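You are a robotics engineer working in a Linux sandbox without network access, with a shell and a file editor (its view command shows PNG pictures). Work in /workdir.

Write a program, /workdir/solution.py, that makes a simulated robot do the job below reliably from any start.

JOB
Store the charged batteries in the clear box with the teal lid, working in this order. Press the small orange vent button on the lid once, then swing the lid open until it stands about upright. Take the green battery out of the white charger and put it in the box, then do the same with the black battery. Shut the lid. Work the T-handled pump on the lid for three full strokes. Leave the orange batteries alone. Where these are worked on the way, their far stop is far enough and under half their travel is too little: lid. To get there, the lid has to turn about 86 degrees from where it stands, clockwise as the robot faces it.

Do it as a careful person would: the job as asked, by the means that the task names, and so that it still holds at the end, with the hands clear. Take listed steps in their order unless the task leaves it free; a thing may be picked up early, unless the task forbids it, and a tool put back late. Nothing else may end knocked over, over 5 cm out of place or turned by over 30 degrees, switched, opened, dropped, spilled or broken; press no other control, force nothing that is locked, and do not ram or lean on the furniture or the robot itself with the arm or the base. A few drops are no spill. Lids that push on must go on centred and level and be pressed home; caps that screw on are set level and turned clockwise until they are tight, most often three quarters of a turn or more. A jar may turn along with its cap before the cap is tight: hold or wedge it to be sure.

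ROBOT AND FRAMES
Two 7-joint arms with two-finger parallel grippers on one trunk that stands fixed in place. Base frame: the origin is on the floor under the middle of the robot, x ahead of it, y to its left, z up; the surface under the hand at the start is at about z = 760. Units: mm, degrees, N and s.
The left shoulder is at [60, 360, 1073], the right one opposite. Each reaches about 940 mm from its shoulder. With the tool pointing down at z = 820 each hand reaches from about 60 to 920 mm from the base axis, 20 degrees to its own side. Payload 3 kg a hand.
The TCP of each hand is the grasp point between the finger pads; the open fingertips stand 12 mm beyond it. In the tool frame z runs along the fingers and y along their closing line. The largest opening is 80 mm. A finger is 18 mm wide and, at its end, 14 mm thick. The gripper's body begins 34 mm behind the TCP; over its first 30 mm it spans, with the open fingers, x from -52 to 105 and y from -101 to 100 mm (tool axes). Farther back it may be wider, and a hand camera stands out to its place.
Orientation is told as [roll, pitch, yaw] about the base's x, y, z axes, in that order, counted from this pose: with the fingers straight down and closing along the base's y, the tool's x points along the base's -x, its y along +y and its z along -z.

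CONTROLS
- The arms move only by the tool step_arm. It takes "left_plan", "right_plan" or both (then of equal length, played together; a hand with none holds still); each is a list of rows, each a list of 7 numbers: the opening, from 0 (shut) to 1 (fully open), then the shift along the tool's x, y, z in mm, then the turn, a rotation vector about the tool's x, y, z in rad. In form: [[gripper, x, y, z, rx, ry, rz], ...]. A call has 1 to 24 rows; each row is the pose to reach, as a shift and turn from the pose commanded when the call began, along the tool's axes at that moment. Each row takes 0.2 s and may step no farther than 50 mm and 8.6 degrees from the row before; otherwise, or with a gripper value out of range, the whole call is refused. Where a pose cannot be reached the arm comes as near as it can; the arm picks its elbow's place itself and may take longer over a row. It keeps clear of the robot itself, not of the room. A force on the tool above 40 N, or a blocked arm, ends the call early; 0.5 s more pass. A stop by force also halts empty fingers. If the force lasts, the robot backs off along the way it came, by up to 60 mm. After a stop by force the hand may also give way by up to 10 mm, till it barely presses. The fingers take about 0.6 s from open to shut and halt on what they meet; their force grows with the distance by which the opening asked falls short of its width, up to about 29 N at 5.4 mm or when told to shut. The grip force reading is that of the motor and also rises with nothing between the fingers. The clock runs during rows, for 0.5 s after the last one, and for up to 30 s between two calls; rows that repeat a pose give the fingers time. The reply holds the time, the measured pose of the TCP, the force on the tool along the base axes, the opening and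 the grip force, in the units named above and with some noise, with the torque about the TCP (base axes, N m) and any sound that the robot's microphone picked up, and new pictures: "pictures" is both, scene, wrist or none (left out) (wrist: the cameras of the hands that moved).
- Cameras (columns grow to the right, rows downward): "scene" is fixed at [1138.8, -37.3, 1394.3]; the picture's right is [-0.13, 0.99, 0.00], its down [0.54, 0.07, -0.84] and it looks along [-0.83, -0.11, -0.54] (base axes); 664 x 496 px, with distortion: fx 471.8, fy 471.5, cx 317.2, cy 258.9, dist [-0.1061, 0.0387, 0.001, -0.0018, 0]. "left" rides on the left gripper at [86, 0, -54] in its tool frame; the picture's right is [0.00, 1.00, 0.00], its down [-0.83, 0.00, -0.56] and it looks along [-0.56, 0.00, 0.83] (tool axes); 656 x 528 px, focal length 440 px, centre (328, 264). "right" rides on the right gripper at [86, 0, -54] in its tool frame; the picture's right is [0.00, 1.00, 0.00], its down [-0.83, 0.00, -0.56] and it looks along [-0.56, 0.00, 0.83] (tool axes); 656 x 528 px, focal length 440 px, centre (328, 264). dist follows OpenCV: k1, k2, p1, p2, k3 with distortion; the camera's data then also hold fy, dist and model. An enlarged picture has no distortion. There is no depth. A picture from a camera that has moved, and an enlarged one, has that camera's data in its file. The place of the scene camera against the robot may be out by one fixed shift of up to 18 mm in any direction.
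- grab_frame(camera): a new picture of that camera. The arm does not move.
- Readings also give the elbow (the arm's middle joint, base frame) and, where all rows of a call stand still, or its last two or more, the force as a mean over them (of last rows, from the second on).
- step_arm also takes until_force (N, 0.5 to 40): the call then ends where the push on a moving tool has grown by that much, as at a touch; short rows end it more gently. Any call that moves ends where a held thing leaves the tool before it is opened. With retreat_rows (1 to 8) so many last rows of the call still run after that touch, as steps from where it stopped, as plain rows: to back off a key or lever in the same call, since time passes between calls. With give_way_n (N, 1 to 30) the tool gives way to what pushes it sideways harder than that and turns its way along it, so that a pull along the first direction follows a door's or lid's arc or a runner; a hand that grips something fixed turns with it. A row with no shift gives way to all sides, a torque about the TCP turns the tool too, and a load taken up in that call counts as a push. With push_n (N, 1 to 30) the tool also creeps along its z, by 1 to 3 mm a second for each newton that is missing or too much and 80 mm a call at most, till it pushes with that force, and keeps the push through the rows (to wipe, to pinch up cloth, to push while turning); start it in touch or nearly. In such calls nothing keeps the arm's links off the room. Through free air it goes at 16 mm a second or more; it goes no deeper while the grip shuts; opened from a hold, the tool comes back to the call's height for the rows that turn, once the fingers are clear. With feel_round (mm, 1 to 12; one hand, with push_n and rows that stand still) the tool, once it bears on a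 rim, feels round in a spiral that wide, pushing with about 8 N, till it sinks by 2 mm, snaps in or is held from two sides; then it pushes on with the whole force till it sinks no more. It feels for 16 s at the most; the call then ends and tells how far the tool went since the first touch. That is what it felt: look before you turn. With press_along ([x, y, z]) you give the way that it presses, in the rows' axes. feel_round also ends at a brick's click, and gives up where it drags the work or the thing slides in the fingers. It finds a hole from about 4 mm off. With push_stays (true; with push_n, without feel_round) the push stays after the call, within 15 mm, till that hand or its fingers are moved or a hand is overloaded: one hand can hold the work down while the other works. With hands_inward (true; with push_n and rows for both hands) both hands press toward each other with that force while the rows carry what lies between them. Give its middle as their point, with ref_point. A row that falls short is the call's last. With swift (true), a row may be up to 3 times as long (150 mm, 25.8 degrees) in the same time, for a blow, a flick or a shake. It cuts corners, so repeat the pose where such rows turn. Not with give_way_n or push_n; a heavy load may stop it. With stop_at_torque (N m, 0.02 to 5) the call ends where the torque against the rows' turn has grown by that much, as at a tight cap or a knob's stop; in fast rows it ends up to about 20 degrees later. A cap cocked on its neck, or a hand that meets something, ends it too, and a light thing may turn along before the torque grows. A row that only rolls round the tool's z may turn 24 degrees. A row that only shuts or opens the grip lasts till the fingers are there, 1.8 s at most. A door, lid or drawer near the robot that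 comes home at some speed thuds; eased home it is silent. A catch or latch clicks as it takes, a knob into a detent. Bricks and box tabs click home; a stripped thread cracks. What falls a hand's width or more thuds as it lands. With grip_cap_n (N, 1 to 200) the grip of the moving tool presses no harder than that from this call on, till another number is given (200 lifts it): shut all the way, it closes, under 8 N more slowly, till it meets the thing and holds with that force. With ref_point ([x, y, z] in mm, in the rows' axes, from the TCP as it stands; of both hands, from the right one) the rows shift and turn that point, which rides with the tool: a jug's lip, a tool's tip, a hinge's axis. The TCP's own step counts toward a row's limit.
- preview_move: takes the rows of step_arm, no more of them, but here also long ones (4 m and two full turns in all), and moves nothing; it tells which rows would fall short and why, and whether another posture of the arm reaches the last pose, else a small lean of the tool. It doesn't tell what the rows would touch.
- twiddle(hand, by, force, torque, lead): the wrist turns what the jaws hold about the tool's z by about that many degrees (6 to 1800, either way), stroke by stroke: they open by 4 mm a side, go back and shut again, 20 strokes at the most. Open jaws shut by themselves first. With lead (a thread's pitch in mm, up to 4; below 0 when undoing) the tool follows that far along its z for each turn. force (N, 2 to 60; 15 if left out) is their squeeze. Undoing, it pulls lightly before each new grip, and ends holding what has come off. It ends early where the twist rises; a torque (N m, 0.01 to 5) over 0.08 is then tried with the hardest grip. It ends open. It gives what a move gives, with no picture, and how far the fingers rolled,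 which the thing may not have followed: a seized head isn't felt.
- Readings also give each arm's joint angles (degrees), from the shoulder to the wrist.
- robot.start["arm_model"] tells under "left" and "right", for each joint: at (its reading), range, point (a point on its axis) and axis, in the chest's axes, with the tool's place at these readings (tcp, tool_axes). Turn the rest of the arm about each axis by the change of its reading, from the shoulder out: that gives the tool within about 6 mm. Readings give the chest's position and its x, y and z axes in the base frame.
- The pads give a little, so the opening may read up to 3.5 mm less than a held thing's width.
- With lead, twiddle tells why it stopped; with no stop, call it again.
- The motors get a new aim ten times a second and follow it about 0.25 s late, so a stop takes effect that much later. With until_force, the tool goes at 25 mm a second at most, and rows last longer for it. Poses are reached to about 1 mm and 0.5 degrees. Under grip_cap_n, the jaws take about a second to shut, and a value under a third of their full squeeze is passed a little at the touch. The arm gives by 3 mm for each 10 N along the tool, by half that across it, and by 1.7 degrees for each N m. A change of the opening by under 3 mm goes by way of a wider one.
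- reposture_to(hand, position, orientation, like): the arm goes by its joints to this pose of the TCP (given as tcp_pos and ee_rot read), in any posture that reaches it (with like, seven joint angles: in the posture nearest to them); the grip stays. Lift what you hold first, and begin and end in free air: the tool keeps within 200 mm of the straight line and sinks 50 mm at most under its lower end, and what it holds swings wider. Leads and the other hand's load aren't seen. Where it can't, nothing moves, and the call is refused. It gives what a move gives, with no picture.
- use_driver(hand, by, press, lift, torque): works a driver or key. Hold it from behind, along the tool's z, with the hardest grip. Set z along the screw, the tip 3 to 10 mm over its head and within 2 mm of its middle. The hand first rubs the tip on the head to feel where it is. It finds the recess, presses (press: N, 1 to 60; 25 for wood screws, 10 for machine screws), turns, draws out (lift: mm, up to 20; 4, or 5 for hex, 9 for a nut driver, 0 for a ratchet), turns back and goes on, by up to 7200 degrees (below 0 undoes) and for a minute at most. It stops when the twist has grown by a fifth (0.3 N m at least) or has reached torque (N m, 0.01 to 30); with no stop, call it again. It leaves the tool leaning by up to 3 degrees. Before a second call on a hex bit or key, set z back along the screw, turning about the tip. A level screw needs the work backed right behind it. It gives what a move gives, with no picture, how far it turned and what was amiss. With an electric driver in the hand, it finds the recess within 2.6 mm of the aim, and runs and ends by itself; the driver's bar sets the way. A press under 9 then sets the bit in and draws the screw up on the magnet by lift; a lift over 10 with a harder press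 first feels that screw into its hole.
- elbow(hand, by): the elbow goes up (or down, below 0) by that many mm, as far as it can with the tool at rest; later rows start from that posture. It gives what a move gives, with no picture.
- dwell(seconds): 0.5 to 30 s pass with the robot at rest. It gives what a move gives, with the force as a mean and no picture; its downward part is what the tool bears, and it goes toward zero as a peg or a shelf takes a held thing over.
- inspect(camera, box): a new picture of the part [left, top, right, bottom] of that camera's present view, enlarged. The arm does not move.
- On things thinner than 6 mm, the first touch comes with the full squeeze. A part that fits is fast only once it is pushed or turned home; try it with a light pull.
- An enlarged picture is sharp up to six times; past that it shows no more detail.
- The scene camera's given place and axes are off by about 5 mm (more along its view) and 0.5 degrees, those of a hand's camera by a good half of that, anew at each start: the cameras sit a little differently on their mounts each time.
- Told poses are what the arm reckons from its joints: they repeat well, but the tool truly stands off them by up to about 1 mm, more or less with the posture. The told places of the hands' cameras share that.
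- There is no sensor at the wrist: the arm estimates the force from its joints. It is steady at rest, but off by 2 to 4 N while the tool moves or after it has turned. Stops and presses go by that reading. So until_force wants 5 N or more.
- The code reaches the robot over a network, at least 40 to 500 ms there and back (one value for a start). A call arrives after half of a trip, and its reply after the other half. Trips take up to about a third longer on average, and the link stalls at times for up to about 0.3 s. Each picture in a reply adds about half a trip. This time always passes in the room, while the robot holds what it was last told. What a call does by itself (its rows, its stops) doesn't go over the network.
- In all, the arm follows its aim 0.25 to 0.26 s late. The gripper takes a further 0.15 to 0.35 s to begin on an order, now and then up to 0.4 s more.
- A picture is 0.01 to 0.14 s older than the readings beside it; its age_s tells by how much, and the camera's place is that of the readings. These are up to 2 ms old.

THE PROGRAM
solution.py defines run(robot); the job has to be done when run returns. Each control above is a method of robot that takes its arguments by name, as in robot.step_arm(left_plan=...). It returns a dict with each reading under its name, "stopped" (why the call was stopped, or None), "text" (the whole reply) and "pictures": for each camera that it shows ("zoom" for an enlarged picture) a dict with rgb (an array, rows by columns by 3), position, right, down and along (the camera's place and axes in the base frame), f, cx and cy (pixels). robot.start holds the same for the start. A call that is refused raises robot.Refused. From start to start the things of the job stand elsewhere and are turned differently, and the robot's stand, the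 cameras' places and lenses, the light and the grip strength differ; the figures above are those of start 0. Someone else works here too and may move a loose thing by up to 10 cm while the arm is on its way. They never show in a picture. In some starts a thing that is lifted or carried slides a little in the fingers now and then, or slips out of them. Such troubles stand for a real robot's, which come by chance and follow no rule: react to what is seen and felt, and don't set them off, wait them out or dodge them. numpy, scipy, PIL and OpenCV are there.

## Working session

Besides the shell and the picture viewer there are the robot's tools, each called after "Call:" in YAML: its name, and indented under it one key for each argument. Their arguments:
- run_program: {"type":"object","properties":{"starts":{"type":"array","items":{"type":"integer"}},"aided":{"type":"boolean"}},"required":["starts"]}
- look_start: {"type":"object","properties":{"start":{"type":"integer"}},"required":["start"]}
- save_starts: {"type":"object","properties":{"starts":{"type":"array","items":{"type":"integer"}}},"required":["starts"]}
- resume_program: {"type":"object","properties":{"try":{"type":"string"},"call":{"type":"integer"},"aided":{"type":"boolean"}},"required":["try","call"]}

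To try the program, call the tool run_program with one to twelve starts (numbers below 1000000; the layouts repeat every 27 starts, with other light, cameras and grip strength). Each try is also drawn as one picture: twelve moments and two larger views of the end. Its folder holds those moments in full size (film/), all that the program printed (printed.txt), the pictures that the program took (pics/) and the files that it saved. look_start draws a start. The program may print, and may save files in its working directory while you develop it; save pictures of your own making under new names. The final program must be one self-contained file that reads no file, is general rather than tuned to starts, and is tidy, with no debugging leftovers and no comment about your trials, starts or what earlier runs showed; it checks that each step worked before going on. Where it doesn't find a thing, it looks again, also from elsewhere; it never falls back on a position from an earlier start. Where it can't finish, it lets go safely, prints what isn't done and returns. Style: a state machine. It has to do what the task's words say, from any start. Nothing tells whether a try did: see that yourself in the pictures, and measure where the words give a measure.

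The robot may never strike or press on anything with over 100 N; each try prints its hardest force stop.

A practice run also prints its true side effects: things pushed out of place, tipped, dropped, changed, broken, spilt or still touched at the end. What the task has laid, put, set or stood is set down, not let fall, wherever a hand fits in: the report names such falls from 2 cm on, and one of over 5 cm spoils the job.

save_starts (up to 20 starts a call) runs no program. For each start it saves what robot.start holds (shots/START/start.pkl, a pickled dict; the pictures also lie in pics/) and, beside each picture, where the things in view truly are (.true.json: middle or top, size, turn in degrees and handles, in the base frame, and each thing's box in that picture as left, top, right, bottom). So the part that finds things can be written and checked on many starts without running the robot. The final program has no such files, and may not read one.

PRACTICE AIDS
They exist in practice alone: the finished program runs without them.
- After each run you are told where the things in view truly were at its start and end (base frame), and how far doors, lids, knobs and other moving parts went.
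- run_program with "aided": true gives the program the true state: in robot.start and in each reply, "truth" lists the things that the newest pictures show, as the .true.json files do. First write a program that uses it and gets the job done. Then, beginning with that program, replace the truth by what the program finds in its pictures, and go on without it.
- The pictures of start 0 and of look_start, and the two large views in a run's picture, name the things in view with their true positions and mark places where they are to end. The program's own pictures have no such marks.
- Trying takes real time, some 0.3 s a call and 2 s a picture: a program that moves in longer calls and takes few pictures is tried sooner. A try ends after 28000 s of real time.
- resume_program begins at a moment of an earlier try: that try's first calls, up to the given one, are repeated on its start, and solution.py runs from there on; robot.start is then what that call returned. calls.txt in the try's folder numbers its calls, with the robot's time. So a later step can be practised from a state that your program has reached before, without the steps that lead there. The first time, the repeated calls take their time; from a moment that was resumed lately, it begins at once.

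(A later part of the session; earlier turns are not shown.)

```bash
cd /workdir && wc -l src/*.py && cat src/a_things.py && cat src/c_arm.py
```

```text
  224 src/a_things.py
  369 src/b_vision.py
  384 src/c_arm.py
  467 src/d_job.py
 1444 total
"""Store the two charged batteries in the vacuum box.

A state machine (class Job) vents and opens the box, moves the green and then
the black battery into it, shuts the lid and pumps three strokes. Things are
found by fitting their shapes to the pictures, and are looked at again just
before they are touched. Every path is tried on a model of the arm first.

Lengths are in mm and angles in degrees. A pose is (x, y, z, facing, lean):
facing is the heading of the hand's camera side, and lean tips the fingers
toward that side, about their closing line.
"""
import contextlib
import enum
import itertools
import operator
from typing import NamedTuple

import cv2
import numpy as np
from scipy.spatial.transform import Rotation

DESK = 760.0
HOVER = DESK + 340            # at this height the hand turns freely over the open lid
ALOFT = DESK + 510            # at this height the hands come to the work and leave it
WIDE = 80.0                   # the gripper's full opening
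STROKES = 3
FREE_STEP, CARRY_STEP = 45.0, 25.0    # length of a row, with empty fingers and with a battery
GATE = np.array([420.0, 0.0, ALOFT, 180.0, 0.0])   # the pose between parking and the work
SWAYS = (-55, -30, 0, 30, 55)         # the elbow's turns to the side that are tried at the gate

# The box, as (from the hinge toward the tab, along the hinge, height).
HINGE = np.array([0.0, 0.0, DESK + 94])
MIDDLE = np.array([83.0, 0.0, DESK + 4])
RIM = DESK + 88
INSIDE = 71.0                 # from the middle to a wall
BUTTON = np.array([125.0, 45.0, DESK + 104])
TAB = np.array([177.0, 0.0, DESK + 93])
TAB_WIDTH = 50.0
HANDLE = np.array([73.0, 0.0, DESK + 172])
HANDLE_WIDTH = 16.0
PUMP_TRAVEL = 40.0
UPRIGHT = 90.0
AJAR = 2.5                    # a lid that is seen above this angle is not shut

# The charger and its batteries.
BAY_OFFSET = 22.0
BAY_TOP = DESK + 22
SEATED = DESK + 26            # height of a battery's axis in its bay
CELL_WIDTH = 13.5
CELL_LENGTH = 50.0
SLEEVE_LENGTH = 35.0          # the coloured part of a battery; the rest is its bright cap

# The fingers, along the tool from the TCP.
FINGERTIP = 12.0
GROOVE = 3.0
PALM = 34.0

# The opening for a battery, by the angle between its length and the hand's facing.
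# At the narrowest one the fingertips land on the walls of a bay.
OPENINGS = {0: CELL_WIDTH + 7, 25: 31.0, 50: 50.0, 75: 76.0, 90: 76.0}

SCORE = operator.itemgetter(0)        # candidates are ranked as (score, candidate)


class Setback(Exception):
    """A step did not work; it may be tried again after a new look."""


# --------------------------------------------------------------------------
# Shapes
# --------------------------------------------------------------------------

CORNERS = np.array(list(itertools.product((-1.0, 1.0), repeat=3)))
ROUNDING = np.array(list(itertools.product((0.0, 1.0), repeat=3))[1:])
ROUNDING /= np.linalg.norm(ROUNDING, axis=1, keepdims=True)


def turn(axis, angle):
    return Rotation.from_euler(axis, angle, degrees=True).as_matrix()


def wrap(angle):
    return (angle + 180.0) % 360.0 - 180.0


def slant(a, b):
    """The angle from the line of heading b to that of heading a."""
    return wrap(2 * (a - b)) / 2


def bearing(x, y):
    return np.degrees(np.arctan2(y, x))


def apart(a, b):
    """Distance between two places, seen from above."""
    return float(np.hypot(a[0] - b[0], a[1] - b[1]))


def square(span, step):
    """Rows and columns of level points round the origin."""
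    steps = np.arange(-span, span + 0.1, step)
    return np.stack(np.meshgrid(steps, steps, [0.0], indexing="ij"), -1)[:, :, 0]


def lattice(span, step):
    return square(span, step).reshape(-1, 3)


def block(low, high, radius):
    """Points whose hull is a block with rounded edges."""
    low, high = np.array(low, float), np.array(high, float)
    reach = (high - low) / 2 - radius + radius * ROUNDING
    return ((low + high) / 2 + CORNERS[:, None] * reach).reshape(-1, 3)


def rod(centre, axis, length, width):
    """Points whose hull is a cylinder along axis 0, 1 or 2."""
    angles = np.linspace(0, 2 * np.pi, 16, endpoint=False)
    points = [(end * length, width * np.cos(a), width * np.sin(a))
              for end in (-1, 1) for a in angles]
    return np.roll(points, axis, 1) / 2 + centre


# The slab has points along its length, so that a part of it can be drawn
# when the rest is behind the camera.
LID_PARTS = (
    np.vstack([block((9.5, -78, RIM - 1), (end, 78, RIM + 12), 5.5) for end in (60, 110, 161.5)]),
    block((156, -24.7, RIM + 1), (185, 24.7, RIM + 9), 2.2),
    rod(HANDLE, 1, 60, HANDLE_WIDTH))
HINGE_PART = block((-6.5, -24.5, RIM - 22), (7, 24.5, RIM), 2)
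BARREL_PART = rod((HANDLE[0], 0, RIM + 38), 2, 52, 32)
PLATE_PART = block((-50, -50, DESK + 10), (50, 50, DESK + 14), 2)
PAD_PART = np.array(
    [(side * (2.65 + 6.8 * np.cos(a)), WIDE / 2 + y, 5 + 6.8 * np.sin(a))
     for side in (-1, 1) for a in np.linspace(0, np.pi / 2, 5) for y in (0.3, 8.95)]
    + [(x, WIDE / 2 + y, -5.8) for x in (-9.45, 9.45) for y in (0.3, 8.7)])


class Box(NamedTuple):
    """The middle of the hinge, the heading of the tab and the lid's angle."""
    x: float
    y: float
    heading: float
    angle: float

    def on_body(self, points):
        return np.asarray(points) @ turn("z", self.heading).T + (self.x, self.y, 0)

    def on_lid(self, points):
        return self.on_body((points - HINGE) @ turn("y", -self.angle).T + HINGE)

    @property
    def middle(self):
        return self.on_body(MIDDLE)

    def centred(self, place):
        x, y = np.asarray(place[:2]) - self.middle[:2] + (self.x, self.y)
        return self._replace(x=x, y=y)

    def holds(self, place):
        offset = (place - self.middle) @ turn("z", self.heading)
        return bool(np.abs(offset[:2]).max() < INSIDE + 2)

    def shape(self):
        """The teal solids, and those that may hide them."""
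        teal = [self.on_lid(part) for part in LID_PARTS] + [self.on_body(HINGE_PART)]
        return teal, [self.on_lid(BARREL_PART)]

    def blocks(self):
        """Blocks (frame, low, high) to keep clear of: the walls, and the parts of the lid."""
        walls = [(self.on_body, (x, -72, DESK), (x + 5, 72, RIM)) for x in (7, 154)]
        walls += [(self.on_body, (11, y, DESK), (155, y + 5, RIM)) for y in (-76, 71)]
        return walls, [(self.on_lid, (0, -77, RIM), (160, 77, RIM + 12)),
                       (self.on_lid, (160, -25, RIM), (184, 25, RIM + 10)),
                       (self.on_lid, (57, -16, RIM), (89, 16, RIM + 64)),
                       (self.on_lid, HANDLE - (8, 30, 8), HANDLE + (8, 30, 8))]


class Charger(NamedTuple):
    """The point between the bays, and the heading of their length."""
    x: float
    y: float
    heading: float

    def on_body(self, points):
        return np.asarray(points) @ turn("z", self.heading).T + (self.x, self.y, 0)

    def bears(self, places):
        offset = (places - self.on_body((0, 0, 0))) @ turn("z", self.heading)
        return np.abs(offset[..., :2]).max(-1) < 50

    def contacts(self):
        """Spots at the ends of the bays, where the contacts stand up."""
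        ends = [(x, y, BAY_TOP) for x in (-27, 27) for y in (-BAY_OFFSET, BAY_OFFSET)]
        return self.on_body(np.vstack([lattice(3, 1.5) + end for end in ends]))

    def shape(self):
        """The black bays, and the batteries that may hide them."""
        sides = (-BAY_OFFSET, BAY_OFFSET)
        bays = [block((-30, y - 11.1, DESK + 12), (30, y + 11.1, BAY_TOP), 1.6) for y in sides]
        cells = [rod((0, y, SEATED), 0, CELL_LENGTH + 2, CELL_WIDTH) for y in sides]
        return [self.on_body(bay) for bay in bays], [self.on_body(cell) for cell in cells]


class Cell(NamedTuple):
    """A battery: its middle, the heading of its length, and whether it is in a bay."""
    place: np.ndarray
    heading: float
    seated: bool
    clutter: np.ndarray = np.zeros((0, 3))    # spots near it that would stop a fingertip

    def matches(self, other):
        along, across, _ = np.abs((other.place - self.place) @ turn("z", self.heading))
        return along < 13 and across < 3 and abs(slant(other.heading, self.heading)) < 10

    def skew(self, grasp):
        return round(abs(slant(grasp[3], self.heading)))

    def clutter_under(self, grasp):
        """How many such spots the fingertips would come down on."""
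        along, across, _ = np.abs((self.clutter - grasp[:3]) @ turn("z", grasp[3])).T
        return np.sum((along < 10) & (np.abs(across - OPENINGS[self.skew(grasp)] / 2 - 8) < 8))


# --------------------------------------------------------------------------
# Moving
# --------------------------------------------------------------------------

# Balls (x, y, z, radius) that cover the left hand and wrist, in the tool frame.
HAND_BALLS = np.array(
    [(0, y, -56, 20) for y in np.linspace(-82, 82, 7)]
    + [(0, y, -76, 26) for y in np.linspace(-78, 78, 5)]
    + [(0, y, -96, 30) for y in (-70, 0, 70)]
    + [(-38, y, z, 17) for y in (-8, 8) for z in (-68, -88)]
    + [(88, 0, -57, 21), (65, 0, -72, 12), (45, 0, -85, 12), (0, 60, -122, 30)]
    + [(0, 0, z, 48) for z in (-130, -175, -207, -245)], float)
# Balls (along, across, radius) that cover the forearm, from the wrist.
FOREARM_BALLS = np.array(
    [(0, 0, 56), (0, 40, 52), (0, 82, 50), (-50, 92, 36), (-90, 88, 35), (-130, 80, 35),
     (-175, 50, 45), (-220, 10, 56), (-270, 0, 58), (-330, 0, 60)], float)
# Balls that cover a finger, from its pad.
FINGER_BALLS = ((-3, 7, 4, 8.5), (3, 7, 4, 8.5), (0, 11, -13, 13), (0, 18, -28, 13))
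FINGER_PART = np.array([(x, y, z) for x in (-11, 11) for y, z in
                        ((-1, 13), (15, 13), (-1, -8), (30, -34), (8, -34))], float)
LOAD_PART = block((-30, -9, -3), (30, 9, 20), 4)


def pose_at(place, facing, lean):
    return np.array([*place, facing, lean], float)


def at_height(pose, height):
    return np.array([*pose[:2], height, *pose[3:]], float)


def raised(pose, by):
    return at_height(pose, pose[2] + by)


def ahead(pose, by):
    return pose + (*turn("z", pose[3])[:, 0] * by, 0, 0)


def tool_axes(poses):
    """The tool's axes, as columns, at one pose or at several."""
    angles = np.insert(poses[..., 3:], 1, 180.0, axis=-1)
    return Rotation.from_euler("ZXY", angles, degrees=True).as_matrix()


def strides(a, b, step, swing):
    """How many steps of that length and turn lie between two poses."""
    return max(np.linalg.norm((b - a)[:3]) / step, np.linalg.norm((b - a)[3:]) / swing)


def between(a, b, step, swing):
    """Evenly spaced poses after a, up to b."""
    return list(np.linspace(a, b, int(np.ceil(strides(a, b, step, swing))) + 1)[1:])


class Arm:
    """A model of one arm that works on many postures at once."""

    def __init__(self, start, name):
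        model = start["arm_model"][name]
        origin, chest = np.array(start["chest position"]), np.array(start["chest axes"])
        self.side = 1 if name == "left" else -1
        self.rest = np.array(model["at"])
        self.least, self.most = np.array(model["range"]).T
        self.points = model["point"] @ chest + origin
        self.axes = model["axis"] @ chest
        self.tcp = model["tcp"] @ chest + origin
        self.tool = (model["tool_axes"] @ chest).T

    def forward(self, joints):
        """The TCP, the tool's axes, and the point and axis of each joint."""
        turned = np.tile(np.eye(3), (len(joints), 1, 1))
        points, axes = [np.tile(self.points[0], (len(joints), 1))], []
        links = np.diff([*self.points, self.tcp], axis=0)
        for link, axis, angles in zip(links, self.axes, (joints - self.rest).T):
            axes.append(turned @ axis)
            turned = turned @ Rotation.from_rotvec(np.outer(angles, axis), degrees=True).as_matrix()
            points.append(points[-1] + turned @ link)
        return points[-1], turned @ self.tool, np.stack(points[:-1], 1), np.stack(axes, 1)

    def reach(self, joints, poses):
        """The nearest postures for these poses, and by how much they miss."""
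        goal = tool_axes(poses)
        for _ in range(4):
            tcp, tool, points, axes = self.forward(joints)
            miss = np.hstack([poses[:, :3] - tcp, 150 * np.cross(tool, goal, axis=1).sum(2)])
            slope = np.concatenate([np.cross(axes, tcp[:, None] - points), 300 * axes], 2)
            damped = slope.transpose(0, 2, 1) @ slope + 100 * np.eye(6)
            change = (slope @ np.linalg.solve(damped, miss[:, :, None]))[:, :, 0]
            change /= np.maximum(np.abs(change).max(1, keepdims=True) / 0.35, 1)
            joints = np.clip(joints + np.degrees(change), self.least, self.most)
        return joints, np.linalg.norm(miss, axis=1)

    def postures(self, pose, sways):
        """Postures for a high pose near the robot, with the elbow swayed to either side."""
        joints = np.array([(20 - sway, -12, sway, 100, 0, 90, 20) for sway in sways], float)
        for _ in range(4):
            joints, _ = self.reach(joints, np.tile(pose, (len(sways), 1)))
        return joints

    def leeway(self, joints):
        """Degrees left to a joint's stop, a locked shoulder, a straight elbow or a folded wrist."""
        shoulder = np.hypot(joints[:, 1], np.abs(joints[:, 2]) - 90)
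        return np.column_stack([joints - self.least, self.most - joints,
                                shoulder - 20, joints[:, 3] - 38, 145 - joints[:, 5]]).min(1)

    def balls(self, joints, extra):
        """Centres and radii of the extra balls on the tool, then of those on the arm."""
        tcp, tool, points, axes = self.forward(joints)
        hand = np.vstack([extra, HAND_BALLS * (1, self.side, 1, 1)])
        centres = [tcp[:, None] + hand[:, :3] @ tool.transpose(0, 2, 1),
                   points[:, 4:5] - self.side * FOREARM_BALLS[:, :2] @ axes[:, 4:6]]
        return np.concatenate(centres, 1), np.r_[hand[:, 3], FOREARM_BALLS[:, 2]]


class Hand:
    """One arm of the robot: its moves, its readings and its camera."""

    def __init__(self, robot, name):
        self.robot, self.name, self.reply = robot, name, robot.start
        self.arm = Arm(robot.start, name)
        self.mount = calibrate(robot.start["pictures"][name], *self.measured())
        self.parking = GATE + (0, 460 * self.arm.side, 0, 0, 0)
        self.pose, self.opening, self.sounds = self.parking, WIDE, ""
        self.view = self.viewed = None
        self.adopt_readings()

    def reading(self, key):
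        return np.array(self.reply[f"{self.name}_{key}"], float)

    def measured(self):
        turned = Rotation.from_euler("xyz", self.reading("ee_rot"), degrees=True).as_matrix()
        return self.reading("tcp_pos"), turned * (-1, 1, -1)

    def adopt_readings(self):
        """Take the measured pose as the commanded one."""
        place, self.tool = self.measured()
        facing = bearing(-self.tool[1, 1], self.tool[0, 1])
        lean = bearing(-self.tool[2, 2], self.tool[2, 0])
        self.pose = pose_at(place, self.pose[3] + wrap(facing - self.pose[3]), lean)

    @property
    def parked(self):
        return strides(self.pose, self.parking, 9, 10) < 1

    def grips(self, width):
        return bool(self.opening == 0 and -3.5 < self.reading("width") - width < 3)

    def play(self, poses, **options):
        """Play one row for each pose. Gives why the robot stopped early, or None."""
        self.sounds = ""
        for batch in np.array_split(poses, (len(poses) + 23) // 24):
            tools = tool_axes(batch)
            turns = Rotation.from_matrix(self.tool.T @ tools)
            haste = turns.magnitude() / np.radians(8.5) / np.arange(1, len(batch) + 1)
            rows = np.column_stack([np.full(len(batch), self.opening / WIDE),
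                                    (batch - self.pose)[:, :3] @ self.tool,
                                    turns.as_rotvec() / np.maximum(haste, 1)[:, None]])
            self.reply = self.robot.step_arm(**{f"{self.name}_plan": rows.tolist()}, **options)
            self.sounds += "".join(line for line in self.reply["text"].splitlines()
                                   if line.startswith("heard"))
            self.pose, self.tool = batch[-1], tools[-1]
            if self.reply["stopped"]:
                self.pose = batch[len(batch) // 2]
                self.adopt_readings()
                return self.reply["stopped"]
        return None

    def move(self, corners, step=FREE_STEP):
        """Go by straight lines through these poses, with that many mm to a row."""
        poses = []
        for a, b in zip([self.pose, *corners], corners):
            leg = between(a, b, step, 8.0)
            poses += leg + leg[-1:]
        self.settle(self.play(poses or [self.pose]))

    def glide(self, curve, rows):
        """Follow evenly spaced poses in so many rows, slowly at the beginning and the end."""
        curve = np.array([self.pose, *curve])
        progress = (1 - np.cos(np.linspace(0, np.pi, rows + 1)[1:])) / 2
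        marks = np.linspace(0, 1, len(curve))
        self.settle(self.play(np.column_stack([np.interp(progress, marks, c) for c in curve.T])))

    def reposture(self, pose, joints):
        """Go by the joints from one high pose to another, if need be by way of a third posture."""
        detours = [[(GATE, posture)] for posture in self.arm.postures(GATE, SWAYS)]
        for detour in [[], *detours]:
            with contextlib.suppress(self.robot.Refused):
                for stop, posture in [*detour, (pose, joints)]:
                    self.reply = self.robot.reposture_to(
                        hand=self.name, position=stop[:3].tolist(), orientation=[0, 0, 0],
                        like=posture.tolist())
                    self.pose = stop
                    self.settle(self.reply["stopped"])
                return
        raise Setback(f"the {self.name} arm cannot change its posture")

    def settle(self, stopped):
        """Check that a move got to its end, and keep the commanded pose true."""
        aim = self.pose
        self.adopt_readings()
        error = strides(aim, self.pose, 3.0, 1.5)
        if stopped or error > 4:
            raise Setback(stopped or f"the {self.name} hand fell short of its aim")
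        if error < 1:
            self.pose, self.tool = aim, tool_axes(aim)

    def sink(self, height, force=8.0):
        """Go down to a height, slowly at the last. Tells whether a touch ended the move before."""
        brake = at_height(self.pose, min(height + 45, self.pose[2]))
        poses = between(self.pose, brake, 20, 8) + between(brake, at_height(brake, height), 2.5, 8)
        return bool(self.play(poses, until_force=force))

    def set_opening(self, opening, force=200):
        self.opening = opening
        self.play([self.pose] * 2, grip_cap_n=force)

    def look(self):
        """The view from this hand since its last move."""
        if self.viewed is not self.reply:
            picture = self.robot.grab_frame(camera=self.name)["pictures"][self.name]
            if self.mount.score < 0.75 and self.reading("width") > WIDE - 0.5:
                self.mount = max(self.mount, calibrate(picture, *self.measured()), key=SCORE)
            self.view, self.viewed = self.view_of(picture), self.reply
        return self.view

    def view_of(self, picture):
        """A picture from this hand as it stands, without the fingers and their load."""
        tcp, tool = self.measured()
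        view = View(picture, tcp + tool @ self.mount.place, self.mount.axes @ tool.T)
        finger = FINGER_PART + (0, self.reading("width") / 2, 0)
        parts = [finger, finger * (1, -1, 1)] + [LOAD_PART] * self.grips(CELL_WIDTH)
        view.clear *= 1 - view.cover([part @ tool.T + tcp for part in parts])
        return view


# --------------------------------------------------------------------------
# Planning
# --------------------------------------------------------------------------

class Route(NamedTuple):
    """How a hand gets to a piece of work, and the poses of that work."""
    hand: Hand
    gated: bool               # whether it begins at the gate, or where the hand is
    joints: np.ndarray        # the posture in which it begins
    way: list
    work: np.ndarray
    choice: tuple
    dislike: float


def gaps(centres, radii, frame, low, high):
    """From each ball to a block whose corners are given in a thing's frame."""
    middle = np.add(low, high) / 2
    axes = frame(middle + np.eye(3)) - frame(middle)
    beyond = np.abs((centres - frame(middle)) @ axes.T) - np.subtract(high, middle)
    return np.linalg.norm(np.maximum(beyond, 0), axis=-1) - radii


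def shortfall(value, wanted, unit):
    return (np.maximum(wanted - value, 0) / unit) ** 2


class Planner:
    """Picks the hand, the grasp and the way that keep farthest from everything."""

    HOPELESS = 1000.0         # a route that costs more is not taken
    AWKWARD = 50.0            # if the way alone costs more, ways with a sidestep are tried too
    DETOUR = 3.0              # what it costs to go by the gate

    def __init__(self, box, charger, opening, loaded):
        self.loaded = loaded
        self.fingers = [(x, side * (gap / 2 + y), z, radius) for x, y, z, radius in FINGER_BALLS
                        for side in (-1, 1) for gap in (opening, opening / 4)]
        if loaded:
            self.fingers.append((0, 0, FINGERTIP, CELL_LENGTH / 2))
        self.middle = GATE[:3] if box is None else box.middle
        self.walls, self.solids = ([], []) if box is None else box.blocks()
        sides = [self.middle[1]]
        if charger is not None:
            self.solids.append((charger.on_body, (-50, -50, DESK), (50, 50, SEATED + 7)))
            sides.append(charger.y)
        self.zone = min(sides) - 120, max(sides) + 120

    def best(self, hands, choices, sways=SWAYS):
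        """The best route for one of the choices, which each give a dislike and the work's poses.

        The choices are first ranked as if nothing stood between the hand and
        the work; real ways are then tried for the best few.
        """
        starts = [(hand, False, hand.reading("joint angles")) for hand in hands if not hand.parked]
        if sways:
            starts += [(hand, True, joints) for hand in hands
                       for joints in hand.arm.postures(GATE, sways)]
        drafts = [Route(hand, gated, joints, [GATE if gated else hand.pose, work[0]],
                        work, choice, dislike + self.DETOUR * gated)
                  for hand, gated, joints in starts
                  for choice, (dislike, poses) in choices.items()
                  for work in self.windings(hand, np.array(poses))]
        hopes, drafts = zip(*self.ranked(drafts, True)[:8])
        for sidesteps in ((), range(0, 360, 45)):
            routes = [draft._replace(way=way) for draft in drafts
                      for way in self.ways(*draft.way, sidesteps)]
            cost, route = self.ranked(routes, False)[0]
            if cost < hopes[0] + self.AWKWARD or hopes[0] > self.HOPELESS:
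                break
        if cost > self.HOPELESS:
            raise Setback("there is no clear way to the place")
        return route

    @staticmethod
    def windings(hand, work):
        """The work with its facing counted in each way that the wrist might allow."""
        whole_turns = [work + (0, 0, 0, 360 * n, 0) for n in range(-2, 3)]
        return [w for w in whole_turns if abs(w[0, 3] - 180 + 80 * hand.arm.side) < 210]

    def ways(self, start, goal, sidesteps):
        """Ways between two poses that rise, turn and sink at the ends or at a spot between.

        That spot is over the box, or beside a low end in one of the given directions.
        """
        if strides(start, goal, 30, 15) < 1:
            return [[start, goal]]
        stops = [self.middle] + [end[:3] + 90 * turn("z", heading)[:, 0] for heading in sidesteps
                                 for end in (start, goal) if end[2] < HOVER - 50]
        tracks = dict.fromkeys(
            tuple((x, y) for x, y, *_ in spots) for stop in stops
            for spots in itertools.combinations_with_replacement((start, stop, goal), 4))
        heights = np.unique(np.maximum([RIM + 105, HOVER - 90, HOVER], min(start[2], goal[2])))
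        return [[start, *(pose_at((*spot, height), *pose[3:])
                          for spot, pose in zip(track, (start, start, goal, goal))), goal]
                for height in heights for track in tracks]

    def ranked(self, routes, draft):
        pairs = []
        for hand in dict.fromkeys(route.hand for route in routes):
            own = [route for route in routes if route.hand is hand]
            pairs += zip(self.costs(hand.arm, own, draft), own)
        return sorted(pairs, key=SCORE)

    def costs(self, arm, routes, draft):
        """Play the routes on the arm's model, and add up what speaks against each."""
        paths, arrivals = [], np.zeros(len(routes))
        for k, route in enumerate(routes):
            corners = [*route.way, *route.work[1:]]
            legs = [between(a, b, 30, 12) for a, b in zip(corners, corners[1:])]
            paths.append(sum(legs, []))
            arrivals[k] = sum(map(len, legs[:len(route.way) - 1]))
        joints = np.array([route.joints for route in routes])
        costs = np.array([route.dislike for route in routes], float)
        lengths = np.array([len(path) for path in paths])
        for n in range(lengths.max()):
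            live = np.flatnonzero((n < lengths) & (costs < self.HOPELESS))
            if not live.size:
                break
            poses = np.array([paths[k][n] for k in live])
            joints[live], miss = arm.reach(joints[live], poses)
            leeway = arm.leeway(joints[live])
            costs[live] += (0.03 + self.loaded * (poses[:, 2] - DESK) / 2000
                            + shortfall(leeway, 14, 8) + shortfall(leeway, 4, 1)
                            + shortfall(-miss, -2, 0.25))
            if draft:
                live = live[n >= arrivals[live] - 1]
            if live.size:
                costs[live] += self.crowding(arm, joints[live], n >= arrivals[live])
        return costs

    def crowding(self, arm, joints, working):
        """How much too near to things each posture comes. At work the fingers may touch."""
        centres, radii = arm.balls(joints, self.fingers)
        excused = 1e3 * np.outer(working, np.arange(len(radii)) < len(self.fingers))
        x, y, z = np.moveaxis(centres, -1, 0)
        room = np.min([gaps(centres, radii, *wall) for wall in self.walls]
                      + [gaps(centres, radii, *solid) + excused for solid in self.solids]
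                      + [z - radii - DESK + excused], axis=2)
        cost = ((shortfall(room, 35, 25) + shortfall(room, 2, 0.15)).sum(0)
                + shortfall(room[len(self.walls):], 14, 4).sum(0))

        # Tall things may stand beside the work, so the arm keeps over it where it can.
        stray = np.min([np.maximum(self.zone[0] - y, y - self.zone[1]),
                        x - self.middle[0], z - (DESK + 280), ALOFT - 30 - z], axis=0) + radii
        return cost + shortfall(-stray.max(1), 0, 60)
```

```bash
cd /workdir && cat src/d_job.py
```

```text
# --------------------------------------------------------------------------
# The job
# --------------------------------------------------------------------------

class State(enum.Enum):
    PREPARE = enum.auto()
    LOCATE = enum.auto()
    VENT = enum.auto()
    OPEN = enum.auto()
    SEEK = enum.auto()
    FETCH = enum.auto()
    STOW = enum.auto()
    SHUT = enum.auto()
    PUMP = enum.auto()
    RECOVER = enum.auto()
    LET_GO = enum.auto()
    FINISH = enum.auto()
    END = enum.auto()


class Step(NamedTuple):
    words: str
    state: State
    colour: str = ""


STEPS = (Step("press the vent button", State.VENT),
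         Step("open the lid", State.OPEN),
         Step("put the green battery in the box", State.FETCH, "green"),
         Step("put the black battery in the box", State.FETCH, "black"),
         Step("shut the lid", State.SHUT),
         Step("work the pump for three strokes", State.PUMP))


def scene_error(pictures, hands):
    """How far the scene camera sees the charger from where the hands' cameras see it."""
    afar = search_charger(View(pictures["scene"]))
    near = [search_charger(hand.view_of(pictures[hand.name])) for hand in hands]
    near = [charger for charger in near if afar and charger and apart(afar, charger) < 40]
    return np.subtract(afar, np.mean(near, axis=0)) * (1, 1, 0) if near else np.zeros(3)


def tip_depth(lean):
    """How far the lowest corner of the fingertips lies under the TCP."""
    return FINGERTIP * np.cos(np.radians(lean)) + 9 * abs(np.sin(np.radians(lean)))


def likeness(a, b):
    """From 1 for the same grasp down to 0 for unlike ones."""
    unlike = apart(a, b) / 6, slant(a[3], b[3]) / 10, (a[4] - b[4]) / 20
    return 1 / (1 + np.dot(unlike, unlike)) ** 2


class Job:
    """The state machine. Each state has a method that gives the next state."""

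    PATIENCE = 9              # setbacks that are borne in one step

    def __init__(self, robot):
        self.robot = robot
        self.hands = [Hand(robot, "left"), Hand(robot, "right")]
        self.hand = self.hands[0]     # the one that is, or last was, at work
        self.steps = list(STEPS)      # those still to do
        self.setbacks = 0
        self.strokes = 0
        self.box = self.charger = None
        self.scene_error = scene_error(robot.start["pictures"], self.hands)
        self.cell = None              # where the present step's battery was last seen
        self.load = 0.0               # its width between the fingers while it is held
        self.lost_at = None           # where it went missing
        self.aim = GATE               # the last pose of the work in hand
        self.misses = []              # the aims that led to a setback in this step

    def run(self):
        methods = {State.PREPARE: self.prepare, State.LOCATE: self.locate,
                   State.VENT: self.vent, State.OPEN: self.open,
                   State.SEEK: self.seek, State.FETCH: self.fetch, State.STOW: self.stow,
                   State.SHUT: self.shut, State.PUMP: self.pump,
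                   State.RECOVER: self.recover, State.LET_GO: self.let_go,
                   State.FINISH: self.finish}
        state = State.PREPARE
        while state is not State.END:
            try:
                state = methods[state]()
            except (Setback, self.robot.Refused) as trouble:
                print(f"{state.name}: {trouble}")
                state = self.after_setback(state)
        undone = "; ".join(step.words for step in self.steps)
        print(f"Not done: {undone}." if undone else "The job is done.")

    def after_setback(self, state):
        self.setbacks += 1
        self.misses.append(self.aim)
        if self.setbacks <= self.PATIENCE:
            return State.RECOVER
        return {State.LET_GO: State.FINISH, State.FINISH: State.END}.get(state, State.LET_GO)

    def resume(self):
        """The state in which the first open step goes on."""
        if not self.steps:
            return State.FINISH
        step = self.steps[0]
        if step.state is State.PUMP and self.box.angle > AJAR:
            return State.SHUT
        if not step.colour:
            return step.state
        if self.load:
            return State.STOW
        if self.box.angle < UPRIGHT - 12:
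            return State.OPEN
        return State.SEEK if self.cell is None else State.FETCH

    def done(self, state):
        """Tick off the first open step, if it is the one that begins in this state."""
        if self.steps[0].state is state:
            print(f"Done: {self.steps.pop(0).words}.")
            self.setbacks, self.cell, self.lost_at, self.misses = 0, None, None, []
        return self.resume()

    # ---- states ----

    def prepare(self):
        """Move both hands aside, to clear the view of the desk."""
        for hand in self.hands:
            if not hand.parked:
                hand.move([at_height(hand.pose, ALOFT) - (60, 0, 0, 0, 0), hand.parking])
        return State.LOCATE

    def locate(self):
        angles = (0, 30, 60, UPRIGHT) if len(self.steps) < len(STEPS) else (0,)
        results = []
        for view in self.outlooks([]):
            results.append(search_box(view, angles))
            self.charger = search_charger(view, self.charger) or self.charger
            if results[-1][0] > 0.55:
                break
        score, box = max(results, key=SCORE)
        if score < 0.35:
            raise Setback("the box is not to be seen")
        self.box = box
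        return self.resume()

    def vent(self):
        opener = self.plan(self.swing_choices(UPRIGHT), WIDE).hand
        near, press = self.approach(self.vent_choices, self.sight_box, 0, [opener])
        before = self.box.on_lid(BUTTON)
        touched = self.hand.sink(press[2] - 10, force=16)
        clicked = "click" in self.hand.sounds
        on_button = touched and abs(self.hand.pose[2] - press[2]) < 4
        if clicked:
            self.done(State.VENT)
        self.hand.move([near])
        self.sight_box(self.hand.look())
        if not clicked and not (on_button and apart(before, self.box.on_lid(BUTTON)) < 12):
            raise Setback("the fingers missed the button")
        return self.done(State.VENT)

    def open(self):
        if self.box.angle < UPRIGHT - 4:
            self.swing_lid(UPRIGHT)
        if self.box.angle < UPRIGHT - 4 - self.setbacks:
            raise Setback(f"the lid stands at {self.box.angle:.0f} degrees")
        return self.done(State.OPEN)

    def seek(self):
        spots = [self.lost_at, self.charger and self.charger.on_body((0, 0, DESK)), self.box.middle]
        for view in self.outlooks([spot for spot in spots if spot is not None]):
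            self.cell = self.find_cell(view)
            if self.cell is not None:
                return self.done(State.FETCH) if self.box.holds(self.cell.place) else State.FETCH
        raise Setback("the battery is not to be seen")

    def fetch(self):
        opening = 40 if self.cell.seated else WIDE
        _, near, grasp = self.approach(self.grasp_choices, self.sight_cell, opening)
        self.hand.opening = OPENINGS[self.cell.skew(grasp)]
        self.hand.move([near])
        touched = self.hand.sink(grasp[2] - 8, force=6)
        if touched and self.hand.pose[2] < grasp[2] + (2.5 if self.cell.seated else 34):
            self.hand.set_opening(0)
        self.load = next(filter(self.hand.grips, (CELL_WIDTH, CELL_LENGTH)), 0.0)
        if not self.load:
            self.lost_at = self.cell.place
            raise Setback("the fingers did not get hold of the battery")
        self.hand.move([raised(self.hand.pose, 15)], step=3)
        self.hand.move([near], step=CARRY_STEP)
        self.check_load()
        return State.STOW

    def stow(self):
        _, low, *away = self.approach(self.stow_choices, self.sight_box, 0)
        self.check_load()
        self.hand.move([at_height(low, RIM + 40)], step=12)
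        self.hand.sink(low[2])
        self.check_load()
        if self.hand.pose[2] > low[2] + 6:
            raise Setback("the battery did not get down into the box")
        self.hand.set_opening(self.load + 12)
        self.load, self.cell, self.lost_at = 0.0, None, low[:3]
        self.hand.move(away)
        view = self.hand.look()
        self.sight_box(view)
        cell = loose_cell(view, self.steps[0].colour, self.box, self.charger, self.lost_at)
        if not self.box.holds(self.lost_at if cell is None else cell.place):
            raise Setback("the battery is not in the box")
        return self.done(State.FETCH)

    def shut(self):
        if self.box.angle > AJAR:
            self.swing_lid(0)
        if self.box.angle > AJAR:
            raise Setback(f"the lid stands at {self.box.angle:.0f} degrees")
        return self.done(State.SHUT)

    def pump(self):
        near, bottom, top = self.approach(self.pump_choices, self.sight_box, 40)
        if self.hand.sink(bottom[2]):
            raise Setback("the fingers met something above the handle")
        self.hand.set_opening(0)
        self.hand.glide([raised(bottom, -2)], 4)      # this also presses the lid home
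        while self.strokes < STROKES:
            self.hand.glide([top], 12)
            reached = self.hand.reading("tcp_pos")[2]
            self.hand.glide([raised(bottom, -1)], 12)
            travel = reached - self.hand.reading("tcp_pos")[2]
            if not self.hand.grips(HANDLE_WIDTH) or travel < PUMP_TRAVEL - 3:
                raise Setback("the stroke was not a full one")
            self.strokes += 1
        self.hand.set_opening(40)
        self.hand.move([near])
        self.sight_box(self.hand.look())
        return self.done(State.PUMP)

    def recover(self):
        """Let go of all but a battery, draw back, and look afresh."""
        hand = self.hand
        if self.load and not hand.grips(self.load):
            self.load, self.lost_at = 0.0, hand.pose[:3]
        if not self.load:
            self.cell = None
            if hand.opening == 0:
                hand.set_opening(min(hand.reading("width") + 12, WIDE))
        if self.box is None:
            return State.PREPARE
        if hand.pose[2] < HOVER - 50:
            hand.move([raised(hand.pose, 40)], step=10)
        if hand.pose[2] < ALOFT - 10:
            self.visit(self.hover_choices(self.box.middle))
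        return State.LOCATE if self.steps else State.FINISH

    def let_go(self):
        """Set a held battery down where it came from, and free the fingers."""
        if self.load and self.hand.grips(self.load):
            self.misses = []
            route = self.plan(self.grasp_choices(), 0)
            self.travel(route._replace(way=[*route.way, route.work[1]]), 0)
            self.hand.sink(route.work[2][2] - 8, force=6)
        self.load = 0.0
        self.hand.set_opening(min(self.hand.reading("width") + 12, WIDE))
        self.hand.move([raised(self.hand.pose, 40)], step=10)
        return State.FINISH

    def finish(self):
        self.park()
        return State.END

    # ---- the ways in which each piece of work can be done ----

    def over(self, pose, height):
        """The pose from which a hand looks and comes down; it is higher after setbacks."""
        return at_height(pose, height + 25 * (self.setbacks % 3))

    def vent_choices(self):
        choices = {}
        for aside, lean in itertools.product((-20, 0, 30, 60, 90), (-18, -8)):
            press = pose_at(self.box.on_lid(BUTTON), self.box.heading + aside, lean)
            press = raised(press, tip_depth(lean))
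            choices[aside, lean] = abs(aside) / 100, [self.over(press, DESK + 215), press]
        return choices

    def swing_choices(self, goal):
        angles = np.linspace(self.box.angle, goal, int(abs(goal - self.box.angle) / 6) + 2)
        choices = {}
        for leans in itertools.product((-20, -10, 0), (0, 10, 20)):     # when shut, and when open
            arc = [pose_at(self.box._replace(angle=angle).on_lid(TAB), self.box.heading,
                           np.interp(angle, (0, UPRIGHT), leans)) for angle in angles]
            ends = [self.over(end, max(end[2] + 60, DESK + 205)) for end in (arc[0], arc[-1])]
            choices[leans] = apart(leans, (-20, 10)) / 100, [ends[0], *arc, ends[1]]
        return choices

    def grasp_choices(self):
        """A loose battery may also be taken askew, by its ends or off its middle."""
        cell = self.cell
        floor, dislikes, shifts, leans = BAY_TOP, {0: 0}, [0], range(-32, 33, 4)
        if not cell.seated:
            floor, shifts, leans = DESK, (0, -5, 5), range(-30, 46, 15)
            dislikes = {0: 0, 90: 3, -25: 4, 25: 4, -75: 12, 75: 12, -50: 20, 50: 20}
        choices = {}
        for aside, flip, shift, lean in itertools.product(dislikes, (0, 180), shifts, leans):
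            grasp = ahead(pose_at(cell.place, cell.heading + aside + flip, lean), shift)
            grasp = at_height(grasp, floor + tip_depth(lean))
            near = self.over(grasp, RIM + 45)
            look = ahead(near, 2 * max(-12 - lean, 0))
            dislike = (dislikes[aside] + abs(shift) / 2 + (lean / 20) ** 2
                       + cell.clutter_under(grasp)
                       + sum(400 * likeness(grasp, miss) for miss in self.misses))
            choices[aside, flip, shift, lean] = dislike, [look, near, grasp]
        return choices

    def stow_choices(self):
        """The batteries go side by side, as low as the palm over the rim lets them."""
        side = 14 if self.steps[0].colour == "green" else -14
        asides, choices = range(-50, 51, 25), {}
        for aside, shift, lean in itertools.product(asides, (10, 22, 35), (0, -10, -20)):
            place = MIDDLE + (shift, 0, 0) + turn("z", aside) @ (0, side, 0)
            low = pose_at(self.box.on_body(place), self.box.heading + aside, lean)
            low = at_height(low, RIM - PALM - lean / 6)
            near = self.over(low, RIM + 105)
            look = pose_at((*low[:2], RIM + 170), low[3], 0)
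            choices[aside, shift, lean] = abs(aside) / 25 - lean / 20, [near, low, near, look]
        return choices

    def pump_choices(self):
        choices = {}
        for aside in (-90, 90):
            low = raised(pose_at(self.box.on_body(HANDLE), self.box.heading + aside, 0), GROOVE)
            choices[aside] = 0, [self.over(low, DESK + 255), low, raised(low, PUMP_TRAVEL)]
        return choices

    def hover_choices(self, spot):
        """High over a spot or short of it, by choice with the camera away from the lid."""
        facing = bearing(spot[0] - self.box.x, spot[1] - self.box.y)
        choices = {}
        for aside, shift, short in itertools.product(range(-180, 180, 30), (0, 90), (0, 0.25, 0.5)):
            place = (1 - short) * spot[:2] + short * GATE[:2]
            pose = ahead(pose_at((*place, HOVER), facing + aside, 12), shift)
            dislike = (aside / 60) ** 2 + shift / 90 + (apart(place, spot) / 40) ** 2
            choices[aside, shift, short] = dislike, [pose]
        return choices

    # ---- moves that the states share ----

    def planner(self, opening):
        return Planner(self.box, self.charger, self.load or opening, bool(self.load))

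    def plan(self, choices, opening, hands=None):
        hands = [self.hand] if self.load else hands or self.hands
        return self.planner(opening).best(hands, choices)

    def travel(self, route, opening):
        if route.hand is not self.hand:
            self.park()
            self.hand = route.hand
        if route.gated:
            self.withdraw()
            self.hand.reposture(GATE, route.joints)
        self.hand.opening = opening
        self.hand.move(route.way[1:], step=CARRY_STEP if self.load else FREE_STEP)

    def withdraw(self):
        """Bring the hand that is at work up to the gate."""
        hand = self.hand
        if hand.pose[2] < ALOFT - 10:
            choices = {facing: (0, [pose_at(GATE[:3], facing, 0)])
                       for facing in (hand.pose[3], GATE[3])}
            self.travel(self.planner(hand.opening).best([hand], choices, sways=()), hand.opening)

    def park(self):
        hand = self.hand
        if not hand.parked:
            self.withdraw()
            hand.reposture(hand.parking, hand.arm.postures(hand.parking, [0])[0])

    def visit(self, choices):
        opening = 0 if self.load else WIDE
        self.travel(self.plan(choices, opening), opening)

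    def approach(self, choices, sight, opening, hands=None):
        """Go over a thing and look, until it is where the plan has it. Gives the work's poses."""
        options = choices()
        for _ in range(5):
            route = self.plan(options, opening, hands)
            self.aim = route.work[-1]
            self.travel(route, opening)
            sight(self.hand.look())
            options = choices()
            if route.choice not in options:
                continue
            dislike, work = options[route.choice]
            work = np.array(work)
            work[:, 3] += 360 * round((self.hand.pose[3] - work[0, 3]) / 360)
            if strides(self.hand.pose, work[0], 8, 5) < 1:
                self.hand.move(work[:1])
                return work
            options[route.choice] = dislike - 15, work      # keep to it unless it is much worse
        raise Setback("the thing does not stay where it was seen")

    def swing_lid(self, goal):
        """Pinch the tab lightly by its sides, so that it can pivot, and lead it round."""
        _, *arc, away = self.approach(lambda: self.swing_choices(goal), self.sight_box, 68)
        if self.hand.sink(arc[0][2]):
            raise Setback("the fingers met something above the tab")
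        self.hand.set_opening(0, force=10)
        if not self.hand.grips(TAB_WIDTH):
            raise Setback("the tab is not between the fingers")
        self.hand.glide(arc[1:-1], min(3 * len(arc), 24))
        self.hand.glide(arc[-1:], 12)
        self.box = self.box._replace(angle=goal)
        self.hand.set_opening(WIDE)
        self.hand.move([away], step=25)
        self.sight_box(self.hand.look())

    # ---- looks that the states share ----

    def outlooks(self, spots):
        """Views, each from elsewhere: the hand, the room, over these spots, and from afar."""
        if not self.hand.parked:
            yield self.hand.look()
        picture = self.robot.grab_frame(camera="scene")["pictures"]["scene"]
        yield View(picture, picture["position"] - self.scene_error)
        for spot in spots:
            self.visit(self.hover_choices(spot))
            yield self.hand.look()
        for y in (0, 180, -180):
            self.visit({y: (0, [GATE + (-50, y, 0, 0, 10)])})
            yield self.hand.look()

    def check_load(self):
        if not self.hand.grips(self.load):
            raise Setback("the battery has left the fingers")

    def sight_box(self, view):
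        box = track_box(view, self.box)
        if box is None:
            score, box = search_box(view, [self.box.angle], self.box)
            if score < 0.45:
                raise Setback("the box is not where it was")
        self.box = box

    def sight_cell(self, view):
        cell = self.find_cell(view)
        if cell is None or self.box.holds(cell.place):
            raise Setback("the battery is not where it was")
        turned = slant(cell.heading, self.cell.heading)
        self.cell = cell._replace(heading=self.cell.heading + turned)

    def find_cell(self, view):
        """The present step's battery, in its bay or lying loose, if the view shows it."""
        colour = self.steps[0].colour
        charger = self.charger and track_charger(view, self.charger)
        charger = charger or search_charger(view, self.charger)
        self.charger = charger or self.charger
        seated = charger and seated_cell(view, colour, charger)
        if view is not self.hand.view:        # the room's camera is too far from a loose one
            return seated
        if self.lost_at is None:
            if seated or not charger:
                return seated
            self.lost_at = charger.on_body((0, 0, DESK))
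        near = self.lost_at if self.cell is None else self.cell.place
        loose = loose_cell(view, colour, self.box, self.charger, near)
        return seated if not loose or (seated and seated.matches(loose)) else loose


def run(robot):
    Job(robot).run()
```

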